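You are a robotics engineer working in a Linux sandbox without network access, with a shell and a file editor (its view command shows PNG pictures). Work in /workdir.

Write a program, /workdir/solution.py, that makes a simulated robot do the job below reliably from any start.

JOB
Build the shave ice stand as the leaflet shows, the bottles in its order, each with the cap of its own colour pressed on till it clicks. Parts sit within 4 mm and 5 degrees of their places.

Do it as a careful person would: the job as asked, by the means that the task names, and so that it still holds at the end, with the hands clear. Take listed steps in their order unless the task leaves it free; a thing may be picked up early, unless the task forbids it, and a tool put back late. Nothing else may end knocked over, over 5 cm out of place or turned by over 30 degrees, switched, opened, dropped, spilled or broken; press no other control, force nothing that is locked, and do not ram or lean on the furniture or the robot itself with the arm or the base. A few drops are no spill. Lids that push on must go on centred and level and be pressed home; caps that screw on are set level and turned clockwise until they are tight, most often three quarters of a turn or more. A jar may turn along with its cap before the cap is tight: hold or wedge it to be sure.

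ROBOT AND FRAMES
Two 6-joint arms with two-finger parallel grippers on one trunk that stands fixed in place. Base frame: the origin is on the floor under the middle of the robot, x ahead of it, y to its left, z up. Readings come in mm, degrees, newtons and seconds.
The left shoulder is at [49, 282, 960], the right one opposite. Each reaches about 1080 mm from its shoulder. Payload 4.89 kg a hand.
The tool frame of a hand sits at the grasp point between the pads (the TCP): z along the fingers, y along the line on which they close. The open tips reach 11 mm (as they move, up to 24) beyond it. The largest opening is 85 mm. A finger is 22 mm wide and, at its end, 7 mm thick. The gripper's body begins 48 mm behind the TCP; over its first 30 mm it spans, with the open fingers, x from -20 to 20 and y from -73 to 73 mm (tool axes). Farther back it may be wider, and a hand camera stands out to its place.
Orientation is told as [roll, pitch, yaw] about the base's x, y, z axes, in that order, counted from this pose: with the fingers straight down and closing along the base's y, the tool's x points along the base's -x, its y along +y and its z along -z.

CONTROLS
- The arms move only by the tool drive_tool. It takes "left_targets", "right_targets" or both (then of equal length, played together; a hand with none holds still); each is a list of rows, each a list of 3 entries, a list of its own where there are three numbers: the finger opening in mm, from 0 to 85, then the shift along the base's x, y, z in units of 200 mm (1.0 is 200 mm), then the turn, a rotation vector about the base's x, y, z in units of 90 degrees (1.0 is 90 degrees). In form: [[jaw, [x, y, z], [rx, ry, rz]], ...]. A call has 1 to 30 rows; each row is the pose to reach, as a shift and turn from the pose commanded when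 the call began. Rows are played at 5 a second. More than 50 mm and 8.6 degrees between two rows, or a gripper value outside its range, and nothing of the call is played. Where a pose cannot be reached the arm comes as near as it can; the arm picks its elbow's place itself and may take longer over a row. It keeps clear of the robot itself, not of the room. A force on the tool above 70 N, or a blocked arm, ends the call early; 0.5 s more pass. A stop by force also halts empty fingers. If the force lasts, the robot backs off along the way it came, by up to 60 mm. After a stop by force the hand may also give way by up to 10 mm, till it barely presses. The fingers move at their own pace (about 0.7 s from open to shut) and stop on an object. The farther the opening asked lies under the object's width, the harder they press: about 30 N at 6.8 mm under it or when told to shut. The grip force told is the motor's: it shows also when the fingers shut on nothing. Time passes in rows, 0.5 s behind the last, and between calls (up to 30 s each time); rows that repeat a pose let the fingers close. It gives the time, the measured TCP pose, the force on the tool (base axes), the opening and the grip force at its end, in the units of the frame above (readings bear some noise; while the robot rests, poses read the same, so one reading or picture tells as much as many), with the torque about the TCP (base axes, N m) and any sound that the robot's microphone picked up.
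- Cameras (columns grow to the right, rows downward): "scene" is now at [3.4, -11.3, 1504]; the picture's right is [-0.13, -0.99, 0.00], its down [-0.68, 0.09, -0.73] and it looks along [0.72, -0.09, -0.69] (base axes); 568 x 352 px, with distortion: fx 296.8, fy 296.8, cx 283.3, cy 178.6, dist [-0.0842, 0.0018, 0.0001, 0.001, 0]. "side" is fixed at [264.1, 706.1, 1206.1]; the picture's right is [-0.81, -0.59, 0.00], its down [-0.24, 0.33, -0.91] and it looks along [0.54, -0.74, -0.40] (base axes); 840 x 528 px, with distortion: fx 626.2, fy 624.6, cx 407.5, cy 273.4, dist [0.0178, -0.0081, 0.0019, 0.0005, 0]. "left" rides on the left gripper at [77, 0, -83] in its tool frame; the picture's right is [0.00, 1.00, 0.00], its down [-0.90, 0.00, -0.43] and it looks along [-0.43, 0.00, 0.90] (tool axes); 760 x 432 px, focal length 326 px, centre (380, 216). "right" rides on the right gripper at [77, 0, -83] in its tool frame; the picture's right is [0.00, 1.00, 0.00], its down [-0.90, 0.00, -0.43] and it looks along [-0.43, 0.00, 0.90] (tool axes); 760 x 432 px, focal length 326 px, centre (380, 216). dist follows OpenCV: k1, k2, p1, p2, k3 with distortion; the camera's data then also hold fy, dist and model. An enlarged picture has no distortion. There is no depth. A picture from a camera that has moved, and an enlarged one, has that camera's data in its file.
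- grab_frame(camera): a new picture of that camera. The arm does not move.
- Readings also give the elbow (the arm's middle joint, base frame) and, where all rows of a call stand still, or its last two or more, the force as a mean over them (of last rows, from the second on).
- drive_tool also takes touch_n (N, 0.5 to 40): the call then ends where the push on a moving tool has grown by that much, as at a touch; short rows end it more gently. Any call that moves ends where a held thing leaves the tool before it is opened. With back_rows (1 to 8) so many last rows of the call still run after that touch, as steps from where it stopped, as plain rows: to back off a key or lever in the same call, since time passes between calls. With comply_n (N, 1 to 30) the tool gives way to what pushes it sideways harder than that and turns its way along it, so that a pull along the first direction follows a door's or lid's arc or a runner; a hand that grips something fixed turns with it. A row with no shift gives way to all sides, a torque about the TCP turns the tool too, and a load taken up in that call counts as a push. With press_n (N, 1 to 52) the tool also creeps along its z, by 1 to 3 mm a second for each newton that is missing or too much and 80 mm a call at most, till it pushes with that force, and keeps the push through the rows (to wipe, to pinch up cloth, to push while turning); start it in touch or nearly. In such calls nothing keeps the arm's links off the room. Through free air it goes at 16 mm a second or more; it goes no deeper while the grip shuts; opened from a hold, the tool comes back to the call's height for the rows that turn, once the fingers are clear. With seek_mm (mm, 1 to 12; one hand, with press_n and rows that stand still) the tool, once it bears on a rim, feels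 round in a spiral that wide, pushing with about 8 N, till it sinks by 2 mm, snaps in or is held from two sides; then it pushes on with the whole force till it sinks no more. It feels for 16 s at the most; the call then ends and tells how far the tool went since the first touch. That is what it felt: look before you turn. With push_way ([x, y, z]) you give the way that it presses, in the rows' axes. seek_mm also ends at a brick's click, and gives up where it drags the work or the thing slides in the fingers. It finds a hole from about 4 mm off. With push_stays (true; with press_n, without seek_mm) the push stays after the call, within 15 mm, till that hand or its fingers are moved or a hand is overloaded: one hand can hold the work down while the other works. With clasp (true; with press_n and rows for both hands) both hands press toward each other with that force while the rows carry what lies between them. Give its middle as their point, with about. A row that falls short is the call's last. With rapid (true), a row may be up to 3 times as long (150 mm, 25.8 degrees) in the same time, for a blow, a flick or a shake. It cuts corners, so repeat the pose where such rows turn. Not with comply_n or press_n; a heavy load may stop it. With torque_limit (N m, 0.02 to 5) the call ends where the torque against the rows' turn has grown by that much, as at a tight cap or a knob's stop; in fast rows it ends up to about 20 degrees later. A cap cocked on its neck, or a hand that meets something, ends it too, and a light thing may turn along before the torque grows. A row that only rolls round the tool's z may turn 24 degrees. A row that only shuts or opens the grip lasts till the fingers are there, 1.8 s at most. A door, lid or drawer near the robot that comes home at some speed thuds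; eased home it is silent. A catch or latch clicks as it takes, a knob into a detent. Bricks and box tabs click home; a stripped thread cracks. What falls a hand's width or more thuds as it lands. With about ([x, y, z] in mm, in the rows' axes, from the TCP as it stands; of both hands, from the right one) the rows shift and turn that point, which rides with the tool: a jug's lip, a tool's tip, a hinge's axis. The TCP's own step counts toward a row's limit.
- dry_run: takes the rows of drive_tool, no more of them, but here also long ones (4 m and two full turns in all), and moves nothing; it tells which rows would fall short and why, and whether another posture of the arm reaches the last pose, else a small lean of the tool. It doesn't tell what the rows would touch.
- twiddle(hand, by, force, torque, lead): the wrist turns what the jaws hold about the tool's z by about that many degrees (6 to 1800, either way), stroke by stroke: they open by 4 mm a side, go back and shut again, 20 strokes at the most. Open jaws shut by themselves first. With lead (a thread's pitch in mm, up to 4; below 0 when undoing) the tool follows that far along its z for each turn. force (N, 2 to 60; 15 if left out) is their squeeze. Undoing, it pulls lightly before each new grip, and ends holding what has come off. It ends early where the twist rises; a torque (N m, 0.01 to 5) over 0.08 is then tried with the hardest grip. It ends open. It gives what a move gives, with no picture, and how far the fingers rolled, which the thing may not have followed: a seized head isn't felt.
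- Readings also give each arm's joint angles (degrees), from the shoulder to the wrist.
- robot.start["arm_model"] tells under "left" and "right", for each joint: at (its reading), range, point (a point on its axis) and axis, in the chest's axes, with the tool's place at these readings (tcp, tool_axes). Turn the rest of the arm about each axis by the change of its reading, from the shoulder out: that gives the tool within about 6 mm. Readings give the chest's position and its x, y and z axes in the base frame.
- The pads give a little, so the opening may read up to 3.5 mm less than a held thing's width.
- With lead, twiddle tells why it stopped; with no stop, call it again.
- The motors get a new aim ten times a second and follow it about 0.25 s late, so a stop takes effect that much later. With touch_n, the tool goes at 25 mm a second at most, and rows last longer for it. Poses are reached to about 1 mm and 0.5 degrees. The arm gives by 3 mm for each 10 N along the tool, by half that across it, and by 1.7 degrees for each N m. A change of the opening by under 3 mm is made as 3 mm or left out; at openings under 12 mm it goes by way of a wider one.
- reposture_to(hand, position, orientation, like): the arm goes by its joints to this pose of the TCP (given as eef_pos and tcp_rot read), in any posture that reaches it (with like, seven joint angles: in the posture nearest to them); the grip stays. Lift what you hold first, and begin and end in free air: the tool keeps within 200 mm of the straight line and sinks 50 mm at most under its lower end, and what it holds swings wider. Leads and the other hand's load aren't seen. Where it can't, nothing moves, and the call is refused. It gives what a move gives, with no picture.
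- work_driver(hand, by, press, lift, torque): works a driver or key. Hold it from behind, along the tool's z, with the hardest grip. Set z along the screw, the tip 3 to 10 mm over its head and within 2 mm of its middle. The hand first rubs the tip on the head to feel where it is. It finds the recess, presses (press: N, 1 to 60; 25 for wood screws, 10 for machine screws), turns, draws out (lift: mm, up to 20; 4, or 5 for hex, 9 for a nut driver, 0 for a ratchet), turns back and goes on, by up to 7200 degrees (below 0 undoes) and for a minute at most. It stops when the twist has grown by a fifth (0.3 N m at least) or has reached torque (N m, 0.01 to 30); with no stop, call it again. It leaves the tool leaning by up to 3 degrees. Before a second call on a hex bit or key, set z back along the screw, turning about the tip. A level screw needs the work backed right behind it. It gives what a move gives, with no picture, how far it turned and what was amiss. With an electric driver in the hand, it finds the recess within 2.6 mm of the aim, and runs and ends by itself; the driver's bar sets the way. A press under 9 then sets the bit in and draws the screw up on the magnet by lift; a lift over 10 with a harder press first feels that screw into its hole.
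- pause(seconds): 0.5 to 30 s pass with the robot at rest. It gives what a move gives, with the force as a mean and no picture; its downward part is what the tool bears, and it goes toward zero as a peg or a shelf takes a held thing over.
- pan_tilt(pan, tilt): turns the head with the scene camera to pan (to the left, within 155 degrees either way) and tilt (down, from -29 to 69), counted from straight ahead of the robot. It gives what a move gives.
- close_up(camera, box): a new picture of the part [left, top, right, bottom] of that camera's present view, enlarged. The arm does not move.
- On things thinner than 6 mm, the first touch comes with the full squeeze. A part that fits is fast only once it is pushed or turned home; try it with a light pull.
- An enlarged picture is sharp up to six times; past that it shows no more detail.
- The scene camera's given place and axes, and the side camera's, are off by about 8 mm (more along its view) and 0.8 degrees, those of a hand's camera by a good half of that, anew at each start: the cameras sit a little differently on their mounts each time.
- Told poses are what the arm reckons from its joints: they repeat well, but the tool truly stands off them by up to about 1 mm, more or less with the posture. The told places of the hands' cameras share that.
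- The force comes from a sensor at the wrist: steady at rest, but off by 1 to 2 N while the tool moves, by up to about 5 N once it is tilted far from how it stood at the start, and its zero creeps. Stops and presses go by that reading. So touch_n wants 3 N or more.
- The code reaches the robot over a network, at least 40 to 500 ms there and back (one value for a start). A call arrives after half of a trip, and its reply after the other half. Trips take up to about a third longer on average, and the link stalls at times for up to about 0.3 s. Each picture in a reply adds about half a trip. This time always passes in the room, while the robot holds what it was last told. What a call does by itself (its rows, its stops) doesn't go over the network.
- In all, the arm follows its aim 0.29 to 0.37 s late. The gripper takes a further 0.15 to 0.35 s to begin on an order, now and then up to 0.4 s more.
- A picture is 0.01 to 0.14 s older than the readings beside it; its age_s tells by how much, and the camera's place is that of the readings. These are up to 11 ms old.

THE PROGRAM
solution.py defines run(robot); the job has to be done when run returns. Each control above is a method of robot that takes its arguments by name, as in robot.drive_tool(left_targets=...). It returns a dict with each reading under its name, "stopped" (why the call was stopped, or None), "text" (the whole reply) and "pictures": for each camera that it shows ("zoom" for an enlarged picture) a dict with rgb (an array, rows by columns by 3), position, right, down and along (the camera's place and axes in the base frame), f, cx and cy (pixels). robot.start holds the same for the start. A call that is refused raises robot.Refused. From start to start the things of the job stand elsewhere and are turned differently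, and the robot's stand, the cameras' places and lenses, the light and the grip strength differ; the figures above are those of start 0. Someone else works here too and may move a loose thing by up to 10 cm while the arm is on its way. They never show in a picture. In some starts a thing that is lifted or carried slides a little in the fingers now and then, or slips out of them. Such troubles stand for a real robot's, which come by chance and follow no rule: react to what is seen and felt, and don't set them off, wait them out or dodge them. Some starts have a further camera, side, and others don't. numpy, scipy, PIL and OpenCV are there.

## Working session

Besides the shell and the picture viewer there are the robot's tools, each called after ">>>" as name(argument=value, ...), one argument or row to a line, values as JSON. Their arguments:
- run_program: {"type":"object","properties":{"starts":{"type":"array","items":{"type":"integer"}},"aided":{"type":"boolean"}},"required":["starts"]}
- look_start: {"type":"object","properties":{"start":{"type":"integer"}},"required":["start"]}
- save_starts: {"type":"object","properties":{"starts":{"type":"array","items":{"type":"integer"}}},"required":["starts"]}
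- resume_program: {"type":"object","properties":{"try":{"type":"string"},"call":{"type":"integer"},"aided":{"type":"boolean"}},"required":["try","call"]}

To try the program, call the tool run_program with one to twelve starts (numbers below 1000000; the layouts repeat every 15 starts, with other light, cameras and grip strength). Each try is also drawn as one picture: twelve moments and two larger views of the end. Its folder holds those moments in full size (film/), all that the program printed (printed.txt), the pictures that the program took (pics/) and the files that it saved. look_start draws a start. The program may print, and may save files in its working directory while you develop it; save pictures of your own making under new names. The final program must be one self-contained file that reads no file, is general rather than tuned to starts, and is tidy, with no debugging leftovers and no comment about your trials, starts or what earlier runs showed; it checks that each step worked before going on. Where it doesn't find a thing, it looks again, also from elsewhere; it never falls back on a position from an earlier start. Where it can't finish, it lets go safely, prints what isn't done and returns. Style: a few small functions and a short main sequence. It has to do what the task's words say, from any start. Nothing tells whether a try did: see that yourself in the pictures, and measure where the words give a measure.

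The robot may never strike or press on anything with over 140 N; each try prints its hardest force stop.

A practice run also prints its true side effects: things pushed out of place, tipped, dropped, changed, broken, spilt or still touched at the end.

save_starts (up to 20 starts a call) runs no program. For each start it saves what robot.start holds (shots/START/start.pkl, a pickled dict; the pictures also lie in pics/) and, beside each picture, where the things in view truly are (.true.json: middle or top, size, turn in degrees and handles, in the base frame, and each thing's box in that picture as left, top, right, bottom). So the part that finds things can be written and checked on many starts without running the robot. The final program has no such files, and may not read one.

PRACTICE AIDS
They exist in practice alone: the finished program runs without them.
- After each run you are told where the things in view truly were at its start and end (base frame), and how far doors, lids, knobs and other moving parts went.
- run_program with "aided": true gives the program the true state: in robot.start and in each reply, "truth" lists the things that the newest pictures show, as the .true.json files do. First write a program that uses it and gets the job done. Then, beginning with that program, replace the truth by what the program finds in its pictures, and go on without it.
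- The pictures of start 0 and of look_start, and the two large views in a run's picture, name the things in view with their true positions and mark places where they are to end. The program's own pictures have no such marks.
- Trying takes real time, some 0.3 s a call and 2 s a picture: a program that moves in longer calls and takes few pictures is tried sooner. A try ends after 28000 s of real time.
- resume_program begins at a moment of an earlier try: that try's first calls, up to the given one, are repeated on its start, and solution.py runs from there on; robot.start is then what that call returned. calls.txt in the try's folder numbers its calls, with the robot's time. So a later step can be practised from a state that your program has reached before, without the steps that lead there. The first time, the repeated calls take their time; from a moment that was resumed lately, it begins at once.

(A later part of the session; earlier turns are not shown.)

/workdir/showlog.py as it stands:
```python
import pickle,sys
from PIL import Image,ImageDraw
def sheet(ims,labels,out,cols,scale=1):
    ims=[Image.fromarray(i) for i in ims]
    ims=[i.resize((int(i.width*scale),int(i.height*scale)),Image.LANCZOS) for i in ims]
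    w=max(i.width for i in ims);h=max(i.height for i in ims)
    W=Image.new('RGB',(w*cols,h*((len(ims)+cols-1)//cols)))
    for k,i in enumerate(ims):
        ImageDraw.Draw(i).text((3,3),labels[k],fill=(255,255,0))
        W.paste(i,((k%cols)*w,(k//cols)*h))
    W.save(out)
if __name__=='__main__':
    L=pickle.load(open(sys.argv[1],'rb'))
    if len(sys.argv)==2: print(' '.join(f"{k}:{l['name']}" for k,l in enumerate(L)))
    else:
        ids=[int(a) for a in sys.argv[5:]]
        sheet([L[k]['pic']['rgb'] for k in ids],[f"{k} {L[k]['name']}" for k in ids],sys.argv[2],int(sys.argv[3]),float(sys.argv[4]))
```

>>> run_program(
  starts=[18,19,20,21,22,23,24,25,26,27,28,29],
)

```text
start 18: the program ran to its end; ended at 52 s after 22 calls; force stops 0; side effects: none; picture: runs/006_start18/film.png
truly, at the start (base frame, mm): stand base middle [901.0, -50.0, 752.0], turned -91.0 degrees; five-hole rail middle [669.0, 150.0, 745.0], turned -94.0 degrees; three-hole rail middle [662.0, -225.0, 745.0], turned -88.0 degrees; surfboard sign middle [915.0, -324.0, 833.0], turned -95.0 degrees; stepped end block middle [802.0, -268.0, 769.0], turned -93.0 degrees; stepped end block middle [786.0, -363.0, 769.0], turned 82.0 degrees; cherry bottle middle [816.0, 317.0, 795.0], turned 177.0 degrees; mango bottle middle [1053.0, 290.0, 795.0], turned 53.0 degrees; lemon bottle middle [788.0, 245.0, 795.0], turned -179.0 degrees; lime bottle middle [855.0, 215.0, 795.0], turned -136.0 degrees; coconut bottle middle [949.0, 203.0, 795.0], turned -26.0 degrees; shave ice cup middle [747.0, -467.0, 770.0], turned 148.0 degrees; shave ice cup middle [941.0, -511.0, 770.0], turned -162.0 degrees; shave ice cup middle [1057.0, -403.0, 770.0], turned -163.0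 degrees; nozzle cap middle [1107.0, 195.0, 750.0], turned -96.0 degrees; nozzle cap middle [960.0, 355.0, 750.0], turned -147.0 degrees
truly, at the end (base frame, mm): stand base middle [901.0, -50.0, 752.0], turned -91.0 degrees; five-hole rail middle [669.0, 150.0, 745.0], turned -94.0 degrees; three-hole rail middle [662.0, -225.0, 745.0], turned -88.0 degrees; surfboard sign middle [915.0, -324.0, 833.0], turned -95.0 degrees; stepped end block middle [802.0, -268.0, 769.0], turned -93.0 degrees; stepped end block middle [786.0, -363.0, 769.0], turned 82.0 degrees; cherry bottle middle [816.0, 317.0, 795.0], turned 177.0 degrees; mango bottle middle [1053.0, 290.0, 795.0], turned 53.0 degrees; lemon bottle middle [788.0, 245.0, 795.0], turned -179.0 degrees; lime bottle middle [855.0, 215.0, 795.0], turned -136.0 degrees; coconut bottle middle [949.0, 203.0, 795.0], turned -26.0 degrees; shave ice cup middle [747.0, -467.0, 770.0], turned 148.0 degrees; shave ice cup middle [941.0, -511.0, 770.0], turned -162.0 degrees; shave ice cup middle [1057.0, -403.0, 770.0], turned -163.0 degrees; nozzle cap middle [1107.0, 195.0, 750.0], turned -96.0 degrees; nozzle cap middle [960.0, 355.0, 750.0], turned -147.0 degrees

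start 19: the program ran to its end; ended at 57 s after 22 calls; force stops 0; side effects: none; picture: runs/006_start19/film.png
truly, at the start (base frame, mm): stand base middle [881.0, -92.0, 752.0], turned -93.0 degrees; five-hole rail middle [691.0, 95.0, 745.0], turned -88.0 degrees; three-hole rail middle [698.0, -294.0, 745.0], turned -89.0 degrees; surfboard sign middle [957.0, -374.0, 833.0], turned -92.0 degrees; stepped end block middle [822.0, -320.0, 769.0], turned -98.0 degrees; stepped end block middle [712.0, -560.0, 769.0], turned -13.0 degrees; cherry bottle middle [819.0, 206.0, 795.0], turned -173.0 degrees; mango bottle middle [960.0, 380.0, 795.0], turned 106.0 degrees; lemon bottle middle [750.0, 337.0, 795.0], turned -88.0 degrees; lime bottle middle [838.0, 275.0, 795.0], turned -87.0 degrees; coconut bottle middle [923.0, 187.0, 795.0], turned -162.0 degrees; shave ice cup middle [1093.0, -470.0, 770.0], turned 161.0 degrees; shave ice cup middle [820.0, -435.0, 770.0], turned -92.0 degrees; shave ice cup middle [880.0, -628.0, 770.0], turned -59.0 degrees; nozzle cap middle [771.0, 280.0, 750.0], turned 111.0 degrees; nozzle cap middle [689.0, 364.0, 750.0], turned -6.0 degrees
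truly, at the end (base frame, mm): stand base middle [881.0, -92.0, 752.0], turned -93.0 degrees; five-hole rail middle [691.0, 95.0, 745.0], turned -88.0 degrees; three-hole rail middle [698.0, -294.0, 745.0], turned -89.0 degrees; surfboard sign middle [957.0, -374.0, 833.0], turned -92.0 degrees; stepped end block middle [822.0, -320.0, 769.0], turned -98.0 degrees; stepped end block middle [712.0, -560.0, 769.0], turned -13.0 degrees; cherry bottle middle [819.0, 206.0, 795.0], turned -173.0 degrees; mango bottle middle [960.0, 380.0, 795.0], turned 106.0 degrees; lemon bottle middle [750.0, 337.0, 795.0], turned -88.0 degrees; lime bottle middle [838.0, 275.0, 795.0], turned -87.0 degrees; coconut bottle middle [923.0, 187.0, 795.0], turned -162.0 degrees; shave ice cup middle [1093.0, -470.0, 770.0], turned 161.0 degrees; shave ice cup middle [820.0, -435.0, 770.0], turned -92.0 degrees; shave ice cup middle [880.0, -628.0, 770.0], turned -59.0 degrees; nozzle cap middle [771.0, 280.0, 750.0], turned 111.0 degrees; nozzle cap middle [689.0, 364.0, 750.0], turned -6.0 degrees

start 20: the program ran to its end; ended at 48 s after 22 calls; force stops 0; side effects: none; picture: runs/006_start20/film.png
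truly, at the start (base frame, mm): stand base middle [865.0, -100.0, 752.0], turned -90.0 degrees; five-hole rail middle [679.0, 67.0, 745.0], turned 85.0 degrees; three-hole rail middle [637.0, -417.0, 745.0], turned -88.0 degrees; surfboard sign middle [956.0, -377.0, 833.0], turned -89.0 degrees; stepped end block middle [814.0, -326.0, 769.0], turned -88.0 degrees; stepped end block middle [703.0, -204.0, 769.0], turned 0.0 degrees; cherry bottle middle [873.0, 422.0, 795.0], turned -50.0 degrees; mango bottle middle [783.0, 321.0, 795.0], turned -52.0 degrees; lemon bottle middle [856.0, 249.0, 795.0], turned 39.0 degrees; lime bottle middle [814.0, 123.0, 795.0], turned 90.0 degrees; coconut bottle middle [1086.0, 322.0, 795.0], turned 20.0 degrees; shave ice cup middle [813.0, -448.0, 770.0], turned -8.0 degrees; shave ice cup middle [906.0, -587.0, 770.0], turned 62.0 degrees; shave ice cup middle [1105.0, -517.0, 770.0], turned -67.0 degrees; nozzle cap middle [784.0, 186.0, 760.0], turned -167.0 degrees; nozzle cap middle [907.0, 135.0, 750.0], turned -29.0 degrees
truly, at the end (base frame, mm): stand base middle [865.0, -100.0, 752.0], turned -90.0 degrees; five-hole rail middle [679.0, 67.0, 745.0], turned 85.0 degrees; three-hole rail middle [637.0, -417.0, 745.0], turned -88.0 degrees; surfboard sign middle [956.0, -377.0, 833.0], turned -89.0 degrees; stepped end block middle [814.0, -326.0, 769.0], turned -88.0 degrees; stepped end block middle [703.0, -204.0, 769.0], turned 0.0 degrees; cherry bottle middle [873.0, 422.0, 795.0], turned -50.0 degrees; mango bottle middle [783.0, 321.0, 795.0], turned -52.0 degrees; lemon bottle middle [856.0, 249.0, 795.0], turned 39.0 degrees; lime bottle middle [814.0, 123.0, 795.0], turned 90.0 degrees; coconut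 bottle middle [1086.0, 322.0, 795.0], turned 20.0 degrees; shave ice cup middle [813.0, -448.0, 770.0], turned -8.0 degrees; shave ice cup middle [906.0, -587.0, 770.0], turned 62.0 degrees; shave ice cup middle [1105.0, -517.0, 770.0], turned -67.0 degrees; nozzle cap middle [784.0, 186.0, 760.0], turned -167.0 degrees; nozzle cap middle [907.0, 135.0, 750.0], turned -29.0 degrees

start 21: the program ran to its end; ended at 48 s after 22 calls; force stops 0; side effects: none; picture: runs/006_start21/film.png
truly, at the start (base frame, mm): stand base middle [860.0, -101.0, 752.0], turned -90.0 degrees; five-hole rail middle [670.0, 245.0, 745.0], turned 79.0 degrees; three-hole rail middle [676.0, -257.0, 745.0], turned -98.0 degrees; surfboard sign middle [966.0, -388.0, 833.0], turned -77.0 degrees; stepped end block middle [815.0, -326.0, 769.0], turned -97.0 degrees; stepped end block middle [842.0, -385.0, 769.0], turned -95.0 degrees; cherry bottle middle [839.0, 257.0, 795.0], turned 1.0 degrees; mango bottle middle [1017.0, 38.0, 795.0], turned 57.0 degrees; lemon bottle middle [844.0, 148.0, 795.0], turned 170.0 degrees; lime bottle middle [1043.0, 249.0, 795.0], turned -146.0 degrees; coconut bottle middle [947.0, 247.0, 795.0], turned 131.0 degrees; shave ice cup middle [699.0, -553.0, 770.0], turned 170.0 degrees; shave ice cup middle [937.0, -525.0, 770.0], turned -98.0 degrees; shave ice cup middle [1105.0, -361.0, 770.0], turned -123.0 degrees; nozzle cap middle [711.0, 11.0, 750.0], turned 122.0 degrees; nozzle cap middle [909.0, 125.0, 750.0], turned -64.0 degrees
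truly, at the end (base frame, mm): stand base middle [860.0, -101.0, 752.0], turned -90.0 degrees; five-hole rail middle [670.0, 245.0, 745.0], turned 79.0 degrees; three-hole rail middle [676.0, -257.0, 745.0], turned -98.0 degrees; surfboard sign middle [966.0, -388.0, 833.0], turned -77.0 degrees; stepped end block middle [815.0, -326.0, 769.0], turned -97.0 degrees; stepped end block middle [842.0, -385.0, 769.0], turned -95.0 degrees; cherry bottle middle [839.0, 257.0, 795.0], turned 1.0 degrees; mango bottle middle [1017.0, 38.0, 795.0], turned 57.0 degrees; lemon bottle middle [844.0, 148.0, 795.0], turned 170.0 degrees; lime bottle middle [1043.0, 249.0, 795.0], turned -146.0 degrees; coconut bottle middle [947.0, 247.0, 795.0], turned 131.0 degrees; shave ice cup middle [699.0, -553.0, 770.0], turned 170.0 degrees; shave ice cup middle [937.0, -525.0, 770.0], turned -98.0 degrees; shave ice cup middle [1105.0, -361.0, 770.0], turned -123.0 degrees; nozzle cap middle [711.0, 11.0, 750.0], turned 122.0 degrees; nozzle cap middle [909.0, 125.0, 750.0], turned -64.0 degrees

start 22: the program ran to its end; ended at 51 s after 22 calls; force stops 0; side effects: none; picture: runs/006_start22/film.png
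truly, at the start (base frame, mm): stand base middle [856.0, -104.0, 752.0], turned -90.0 degrees; five-hole rail middle [685.0, 100.0, 745.0], turned -89.0 degrees; three-hole rail middle [665.0, -322.0, 745.0], turned -91.0 degrees; surfboard sign middle [1012.0, -385.0, 833.0], turned -63.0 degrees; stepped end block middle [829.0, -333.0, 769.0], turned -96.0 degrees; stepped end block middle [741.0, -582.0, 769.0], turned 62.0 degrees; cherry bottle middle [827.0, 242.0, 795.0], turned -1.0 degrees; mango bottle middle [741.0, 341.0, 795.0], turned 60.0 degrees; lemon bottle middle [757.0, 201.0, 795.0], turned -176.0 degrees; lime bottle middle [848.0, 168.0, 795.0], turned -110.0 degrees; coconut bottle middle [941.0, 187.0, 795.0], turned 83.0 degrees; shave ice cup middle [762.0, -409.0, 770.0], turned -19.0 degrees; shave ice cup middle [869.0, -521.0, 770.0], turned -11.0 degrees; shave ice cup middle [1096.0, -539.0, 770.0], turned -120.0 degrees; nozzle cap middle [937.0, 255.0, 750.0], turned -6.0 degrees; nozzle cap middle [767.0, 396.0, 750.0], turned -151.0 degrees
truly, at the end (base frame, mm): stand base middle [856.0, -104.0, 752.0], turned -90.0 degrees; five-hole rail middle [685.0, 100.0, 745.0], turned -89.0 degrees; three-hole rail middle [665.0, -322.0, 745.0], turned -91.0 degrees; surfboard sign middle [1012.0, -385.0, 833.0], turned -63.0 degrees; stepped end block middle [829.0, -333.0, 769.0], turned -96.0 degrees; stepped end block middle [741.0, -582.0, 769.0], turned 62.0 degrees; cherry bottle middle [827.0, 242.0, 795.0], turned -1.0 degrees; mango bottle middle [741.0, 341.0, 795.0], turned 60.0 degrees; lemon bottle middle [757.0, 201.0, 795.0], turned -176.0 degrees; lime bottle middle [848.0, 168.0, 795.0], turned -110.0 degrees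; coconut bottle middle [941.0, 187.0, 795.0], turned 83.0 degrees; shave ice cup middle [762.0, -409.0, 770.0], turned -19.0 degrees; shave ice cup middle [869.0, -521.0, 770.0], turned -11.0 degrees; shave ice cup middle [1096.0, -539.0, 770.0], turned -120.0 degrees; nozzle cap middle [937.0, 255.0, 750.0], turned -6.0 degrees; nozzle cap middle [767.0, 396.0, 750.0], turned -151.0 degrees

start 23: the program ran to its end; ended at 49 s after 22 calls; force stops 0; side effects: none; picture: runs/006_start23/film.png
truly, at the start (base frame, mm): stand base middle [844.0, -81.0, 752.0], turned -88.0 degrees; five-hole rail middle [690.0, 94.0, 745.0], turned -89.0 degrees; three-hole rail middle [650.0, -297.0, 745.0], turned -90.0 degrees; surfboard sign middle [922.0, -394.0, 833.0], turned -84.0 degrees; stepped end block middle [813.0, -338.0, 769.0], turned -94.0 degrees; stepped end block middle [788.0, -439.0, 769.0], turned 72.0 degrees; cherry bottle middle [957.0, 247.0, 795.0], turned 106.0 degrees; mango bottle middle [1017.0, 92.0, 795.0], turned 26.0 degrees; lemon bottle middle [930.0, 316.0, 795.0], turned 173.0 degrees; lime bottle middle [1041.0, 199.0, 795.0], turned -68.0 degrees; coconut bottle middle [914.0, 167.0, 795.0], turned 57.0 degrees; shave ice cup middle [680.0, -529.0, 770.0], turned -34.0 degrees; shave ice cup middle [963.0, -585.0, 770.0], turned 2.0 degrees; shave ice cup middle [1073.0, -483.0, 770.0], turned -81.0 degrees; nozzle cap middle [920.0, 391.0, 750.0], turned -168.0 degrees; nozzle cap middle [802.0, 379.0, 750.0], turned 85.0 degrees
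truly, at the end (base frame, mm): stand base middle [844.0, -81.0, 752.0], turned -88.0 degrees; five-hole rail middle [690.0, 94.0, 745.0], turned -89.0 degrees; three-hole rail middle [650.0, -297.0, 745.0], turned -90.0 degrees; surfboard sign middle [922.0, -394.0, 833.0], turned -84.0 degrees; stepped end block middle [813.0, -338.0, 769.0], turned -94.0 degrees; stepped end block middle [788.0, -439.0, 769.0], turned 72.0 degrees; cherry bottle middle [957.0, 247.0, 795.0], turned 106.0 degrees; mango bottle middle [1017.0, 92.0, 795.0], turned 26.0 degrees; lemon bottle middle [930.0, 316.0, 795.0], turned 173.0 degrees; lime bottle middle [1041.0, 199.0, 795.0], turned -68.0 degrees; coconut bottle middle [914.0, 167.0, 795.0], turned 57.0 degrees; shave ice cup middle [680.0, -529.0, 770.0], turned -34.0 degrees; shave ice cup middle [963.0, -585.0, 770.0], turned 2.0 degrees; shave ice cup middle [1073.0, -483.0, 770.0], turned -81.0 degrees; nozzle cap middle [920.0, 391.0, 750.0], turned -168.0 degrees; nozzle cap middle [802.0, 379.0, 750.0], turned 85.0 degrees

start 24: the program ran to its end; ended at 47 s after 22 calls; force stops 0; side effects: none; picture: runs/006_start24/film.png
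truly, at the start (base frame, mm): stand base middle [862.0, -89.0, 752.0], turned 88.0 degrees; five-hole rail middle [663.0, 152.0, 745.0], turned 91.0 degrees; three-hole rail middle [698.0, -244.0, 745.0], turned -97.0 degrees; surfboard sign middle [966.0, -386.0, 833.0], turned -81.0 degrees; stepped end block middle [869.0, -598.0, 769.0], turned 42.0 degrees; stepped end block middle [830.0, -408.0, 769.0], turned 84.0 degrees; cherry bottle middle [907.0, 396.0, 795.0], turned 52.0 degrees; mango bottle middle [818.0, 245.0, 795.0], turned -160.0 degrees; lemon bottle middle [796.0, 404.0, 795.0], turned 123.0 degrees; lime bottle middle [926.0, 214.0, 795.0], turned -73.0 degrees; coconut bottle middle [817.0, 161.0, 795.0], turned 178.0 degrees; shave ice cup middle [1116.0, -367.0, 770.0], turned 87.0 degrees; shave ice cup middle [691.0, -605.0, 770.0], turned -94.0 degrees; shave ice cup middle [1049.0, -497.0, 770.0], turned -170.0 degrees; nozzle cap middle [1089.0, 208.0, 750.0], turned -11.0 degrees; nozzle cap middle [741.0, 150.0, 750.0], turned 169.0 degrees
truly, at the end (base frame, mm): stand base middle [862.0, -89.0, 752.0], turned 88.0 degrees; five-hole rail middle [663.0, 152.0, 745.0], turned 91.0 degrees; three-hole rail middle [698.0, -244.0, 745.0], turned -97.0 degrees; surfboard sign middle [966.0, -386.0, 833.0], turned -81.0 degrees; stepped end block middle [869.0, -598.0, 769.0], turned 42.0 degrees; stepped end block middle [830.0, -408.0, 769.0], turned 84.0 degrees; cherry bottle middle [907.0, 396.0, 795.0], turned 52.0 degrees; mango bottle middle [818.0, 245.0, 795.0], turned -160.0 degrees; lemon bottle middle [796.0, 404.0, 795.0], turned 123.0 degrees; lime bottle middle [926.0, 214.0, 795.0], turned -73.0 degrees; coconut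 bottle middle [817.0, 161.0, 795.0], turned 178.0 degrees; shave ice cup middle [1116.0, -367.0, 770.0], turned 87.0 degrees; shave ice cup middle [691.0, -605.0, 770.0], turned -94.0 degrees; shave ice cup middle [1049.0, -497.0, 770.0], turned -170.0 degrees; nozzle cap middle [1089.0, 208.0, 750.0], turned -11.0 degrees; nozzle cap middle [741.0, 150.0, 750.0], turned 169.0 degrees

start 25: the program ran to its end; ended at 49 s after 22 calls; force stops 0; side effects: none; picture: runs/006_start25/film.png
truly, at the start (base frame, mm): stand base middle [847.0, -17.0, 752.0], turned -88.0 degrees; five-hole rail middle [685.0, 150.0, 745.0], turned -89.0 degrees; three-hole rail middle [672.0, -322.0, 745.0], turned -86.0 degrees; surfboard sign middle [975.0, -358.0, 833.0], turned -82.0 degrees; stepped end block middle [824.0, -251.0, 769.0], turned -71.0 degrees; stepped end block middle [1112.0, -399.0, 769.0], turned 18.0 degrees; cherry bottle middle [851.0, 295.0, 795.0], turned -43.0 degrees; mango bottle middle [967.0, 313.0, 795.0], turned 87.0 degrees; lemon bottle middle [814.0, 223.0, 795.0], turned 52.0 degrees; lime bottle middle [968.0, 233.0, 795.0], turned 33.0 degrees; coconut bottle middle [886.0, 215.0, 795.0], turned -167.0 degrees; shave ice cup middle [784.0, -335.0, 770.0], turned 106.0 degrees; shave ice cup middle [832.0, -513.0, 770.0], turned 122.0 degrees; shave ice cup middle [894.0, -414.0, 770.0], turned -75.0 degrees; nozzle cap middle [712.0, 394.0, 750.0], turned 37.0 degrees; nozzle cap middle [783.0, 297.0, 750.0], turned 46.0 degrees
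truly, at the end (base frame, mm): stand base middle [847.0, -17.0, 752.0], turned -88.0 degrees; five-hole rail middle [685.0, 150.0, 745.0], turned -89.0 degrees; three-hole rail middle [672.0, -322.0, 745.0], turned -86.0 degrees; surfboard sign middle [975.0, -358.0, 833.0], turned -82.0 degrees; stepped end block middle [824.0, -251.0, 769.0], turned -71.0 degrees; stepped end block middle [1112.0, -399.0, 769.0], turned 18.0 degrees; cherry bottle middle [851.0, 295.0, 795.0], turned -43.0 degrees; mango bottle middle [967.0, 313.0, 795.0], turned 87.0 degrees; lemon bottle middle [814.0, 223.0, 795.0], turned 52.0 degrees; lime bottle middle [968.0, 233.0, 795.0], turned 33.0 degrees; coconut bottle middle [886.0, 215.0, 795.0], turned -167.0 degrees; shave ice cup middle [784.0, -335.0, 770.0], turned 106.0 degrees; shave ice cup middle [832.0, -513.0, 770.0], turned 122.0 degrees; shave ice cup middle [894.0, -414.0, 770.0], turned -75.0 degrees; nozzle cap middle [712.0, 394.0, 750.0], turned 37.0 degrees; nozzle cap middle [783.0, 297.0, 750.0], turned 46.0 degrees

start 26: the program ran to its end; ended at 59 s after 22 calls; force stops 0; side effects: none; picture: runs/006_start26/film.png
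truly, at the start (base frame, mm): stand base middle [865.0, -100.0, 752.0], turned -90.0 degrees; five-hole rail middle [683.0, 273.0, 745.0], turned 77.0 degrees; three-hole rail middle [656.0, -252.0, 745.0], turned -91.0 degrees; surfboard sign middle [945.0, -363.0, 833.0], turned -81.0 degrees; stepped end block middle [816.0, -336.0, 769.0], turned 89.0 degrees; stepped end block middle [833.0, -378.0, 769.0], turned -93.0 degrees; cherry bottle middle [1073.0, 195.0, 795.0], turned 3.0 degrees; mango bottle middle [933.0, 229.0, 795.0], turned 85.0 degrees; lemon bottle middle [958.0, 309.0, 795.0], turned 0.0 degrees; lime bottle middle [861.0, 146.0, 795.0], turned 58.0 degrees; coconut bottle middle [1034.0, 321.0, 795.0], turned 102.0 degrees; shave ice cup middle [723.0, -523.0, 770.0], turned 0.0 degrees; shave ice cup middle [892.0, -490.0, 770.0], turned 116.0 degrees; shave ice cup middle [1064.0, -391.0, 770.0], turned -3.0 degrees; nozzle cap middle [792.0, 232.0, 750.0], turned -76.0 degrees; nozzle cap middle [849.0, 285.0, 750.0], turned -30.0 degrees
truly, at the end (base frame, mm): stand base middle [865.0, -100.0, 752.0], turned -90.0 degrees; five-hole rail middle [683.0, 273.0, 745.0], turned 77.0 degrees; three-hole rail middle [656.0, -252.0, 745.0], turned -91.0 degrees; surfboard sign middle [945.0, -363.0, 833.0], turned -81.0 degrees; stepped end block middle [816.0, -336.0, 769.0], turned 89.0 degrees; stepped end block middle [833.0, -378.0, 769.0], turned -93.0 degrees; cherry bottle middle [1073.0, 195.0, 795.0], turned 3.0 degrees; mango bottle middle [933.0, 229.0, 795.0], turned 85.0 degrees; lemon bottle middle [958.0, 309.0, 795.0], turned 0.0 degrees; lime bottle middle [861.0, 146.0, 795.0], turned 58.0 degrees; coconut bottle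 middle [1034.0, 321.0, 795.0], turned 102.0 degrees; shave ice cup middle [723.0, -523.0, 770.0], turned 0.0 degrees; shave ice cup middle [892.0, -490.0, 770.0], turned 116.0 degrees; shave ice cup middle [1064.0, -391.0, 770.0], turned -3.0 degrees; nozzle cap middle [792.0, 232.0, 750.0], turned -76.0 degrees; nozzle cap middle [849.0, 285.0, 750.0], turned -30.0 degrees

start 27: the program ran to its end; ended at 48 s after 22 calls; force stops 0; side effects: none; picture: runs/006_start27/film.png
truly, at the start (base frame, mm): stand base middle [865.0, -100.0, 752.0], turned -90.0 degrees; five-hole rail middle [715.0, 110.0, 745.0], turned -92.0 degrees; three-hole rail middle [649.0, -268.0, 745.0], turned -91.0 degrees; surfboard sign middle [945.0, -365.0, 833.0], turned -87.0 degrees; stepped end block middle [828.0, -317.0, 769.0], turned 83.0 degrees; stepped end block middle [765.0, -420.0, 769.0], turned -156.0 degrees; cherry bottle middle [938.0, 317.0, 795.0], turned -100.0 degrees; mango bottle middle [1028.0, 240.0, 795.0], turned 147.0 degrees; lemon bottle middle [1077.0, 319.0, 795.0], turned 49.0 degrees; lime bottle middle [865.0, 222.0, 795.0], turned -11.0 degrees; coconut bottle middle [852.0, 412.0, 795.0], turned -12.0 degrees; shave ice cup middle [876.0, -529.0, 770.0], turned -116.0 degrees; shave ice cup middle [666.0, -580.0, 770.0], turned -109.0 degrees; shave ice cup middle [969.0, -527.0, 770.0], turned -25.0 degrees; nozzle cap middle [712.0, -106.0, 750.0], turned 123.0 degrees; nozzle cap middle [920.0, 118.0, 750.0], turned -170.0 degrees
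truly, at the end (base frame, mm): stand base middle [865.0, -100.0, 752.0], turned -90.0 degrees; five-hole rail middle [715.0, 110.0, 745.0], turned -92.0 degrees; three-hole rail middle [649.0, -268.0, 745.0], turned -91.0 degrees; surfboard sign middle [945.0, -365.0, 833.0], turned -87.0 degrees; stepped end block middle [828.0, -317.0, 769.0], turned 83.0 degrees; stepped end block middle [765.0, -420.0, 769.0], turned -156.0 degrees; cherry bottle middle [938.0, 317.0, 795.0], turned -100.0 degrees; mango bottle middle [1028.0, 240.0, 795.0], turned 147.0 degrees; lemon bottle middle [1077.0, 319.0, 795.0], turned 49.0 degrees; lime bottle middle [865.0, 222.0, 795.0], turned -11.0 degrees; coconut bottle middle [852.0, 412.0, 795.0], turned -12.0 degrees; shave ice cup middle [876.0, -529.0, 770.0], turned -116.0 degrees; shave ice cup middle [666.0, -580.0, 770.0], turned -109.0 degrees; shave ice cup middle [969.0, -527.0, 770.0], turned -25.0 degrees; nozzle cap middle [712.0, -106.0, 750.0], turned 123.0 degrees; nozzle cap middle [920.0, 118.0, 750.0], turned -170.0 degrees

start 28: the program ran to its end; ended at 51 s after 22 calls; force stops 0; side effects: none; picture: runs/006_start28/film.png
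truly, at the start (base frame, mm): stand base middle [891.0, -101.0, 752.0], turned -88.0 degrees; five-hole rail middle [701.0, 106.0, 745.0], turned -88.0 degrees; three-hole rail middle [656.0, -275.0, 745.0], turned -98.0 degrees; surfboard sign middle [949.0, -397.0, 833.0], turned -99.0 degrees; stepped end block middle [752.0, -302.0, 769.0], turned -7.0 degrees; stepped end block middle [859.0, -436.0, 769.0], turned 144.0 degrees; cherry bottle middle [1098.0, 244.0, 795.0], turned 55.0 degrees; mango bottle middle [967.0, 366.0, 795.0], turned 66.0 degrees; lemon bottle middle [885.0, 294.0, 795.0], turned -84.0 degrees; lime bottle middle [879.0, 131.0, 795.0], turned -180.0 degrees; coconut bottle middle [975.0, 245.0, 795.0], turned 141.0 degrees; shave ice cup middle [715.0, -521.0, 770.0], turned 63.0 degrees; shave ice cup middle [908.0, -625.0, 770.0], turned 153.0 degrees; shave ice cup middle [1098.0, -447.0, 770.0], turned -65.0 degrees; nozzle cap middle [810.0, 142.0, 750.0], turned 172.0 degrees; nozzle cap middle [819.0, 296.0, 750.0], turned -113.0 degrees
truly, at the end (base frame, mm): stand base middle [891.0, -101.0, 752.0], turned -88.0 degrees; five-hole rail middle [701.0, 106.0, 745.0], turned -88.0 degrees; three-hole rail middle [656.0, -275.0, 745.0], turned -98.0 degrees; surfboard sign middle [949.0, -397.0, 833.0], turned -99.0 degrees; stepped end block middle [752.0, -302.0, 769.0], turned -7.0 degrees; stepped end block middle [859.0, -436.0, 769.0], turned 144.0 degrees; cherry bottle middle [1098.0, 244.0, 795.0], turned 55.0 degrees; mango bottle middle [967.0, 366.0, 795.0], turned 66.0 degrees; lemon bottle middle [885.0, 294.0, 795.0], turned -84.0 degrees; lime bottle middle [879.0, 131.0, 795.0], turned -180.0 degrees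; coconut bottle middle [975.0, 245.0, 795.0], turned 141.0 degrees; shave ice cup middle [715.0, -521.0, 770.0], turned 63.0 degrees; shave ice cup middle [908.0, -625.0, 770.0], turned 153.0 degrees; shave ice cup middle [1098.0, -447.0, 770.0], turned -65.0 degrees; nozzle cap middle [810.0, 142.0, 750.0], turned 172.0 degrees; nozzle cap middle [819.0, 296.0, 750.0], turned -113.0 degrees

start 29: the program ran to its end; ended at 55 s after 22 calls; force stops 0; side effects: none; picture: runs/006_start29/film.png
truly, at the start (base frame, mm): stand base middle [879.0, -38.0, 752.0], turned -94.0 degrees; five-hole rail middle [683.0, 193.0, 745.0], turned -89.0 degrees; three-hole rail middle [686.0, -219.0, 745.0], turned -87.0 degrees; surfboard sign middle [996.0, -348.0, 833.0], turned -105.0 degrees; stepped end block middle [617.0, -289.0, 769.0], turned -1.0 degrees; stepped end block middle [806.0, -326.0, 769.0], turned -75.0 degrees; cherry bottle middle [893.0, 342.0, 795.0], turned -127.0 degrees; mango bottle middle [855.0, 267.0, 795.0], turned -97.0 degrees; lemon bottle middle [657.0, 420.0, 795.0], turned -149.0 degrees; lime bottle middle [939.0, 209.0, 795.0], turned 33.0 degrees; coconut bottle middle [758.0, 365.0, 795.0], turned -167.0 degrees; shave ice cup middle [741.0, -469.0, 770.0], turned 26.0 degrees; shave ice cup middle [831.0, -519.0, 770.0], turned 175.0 degrees; shave ice cup middle [935.0, -483.0, 770.0], turned -22.0 degrees; nozzle cap middle [859.0, 202.0, 750.0], turned 151.0 degrees; nozzle cap middle [914.0, 276.0, 750.0], turned 165.0 degrees
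truly, at the end (base frame, mm): stand base middle [879.0, -38.0, 752.0], turned -94.0 degrees; five-hole rail middle [683.0, 193.0, 745.0], turned -89.0 degrees; three-hole rail middle [686.0, -219.0, 745.0], turned -87.0 degrees; surfboard sign middle [996.0, -348.0, 833.0], turned -105.0 degrees; stepped end block middle [617.0, -289.0, 769.0], turned -1.0 degrees; stepped end block middle [806.0, -326.0, 769.0], turned -75.0 degrees; cherry bottle middle [893.0, 342.0, 795.0], turned -127.0 degrees; mango bottle middle [855.0, 267.0, 795.0], turned -97.0 degrees; lemon bottle middle [657.0, 420.0, 795.0], turned -149.0 degrees; lime bottle middle [939.0, 209.0, 795.0], turned 33.0 degrees; coconut bottle middle [758.0, 365.0, 795.0], turned -167.0 degrees; shave ice cup middle [741.0, -469.0, 770.0], turned 26.0 degrees; shave ice cup middle [831.0, -519.0, 770.0], turned 175.0 degrees; shave ice cup middle [935.0, -483.0, 770.0], turned -22.0 degrees; nozzle cap middle [859.0, 202.0, 750.0], turned 151.0 degrees; nozzle cap middle [914.0, 276.0, 750.0], turned 165.0 degrees
```

```bash
cd /workdir; for d in runs/006*; do stat -c '%y %n' $d/log.pkl; done | sort | cut -c12-19,36-; python showlog.py runs/005_start15/log.pkl v/a.png 3 0.8 0 1 2 3 4 5 6 7 8 9
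```

```text
22:48:16 runs/006_start20/log.pkl
22:48:16 runs/006_start27/log.pkl
22:48:16 runs/006_start21/log.pkl
22:48:19 runs/006_start29/log.pkl
22:48:37 runs/006_start23/log.pkl
22:48:39 runs/006_start25/log.pkl
22:48:41 runs/006_start28/log.pkl
22:48:43 runs/006_start19/log.pkl
22:49:00 runs/006_start24/log.pkl
22:49:05 runs/006_start22/log.pkl
22:49:06 runs/006_start18/log.pkl
22:49:08 runs/006_start26/log.pkl
```

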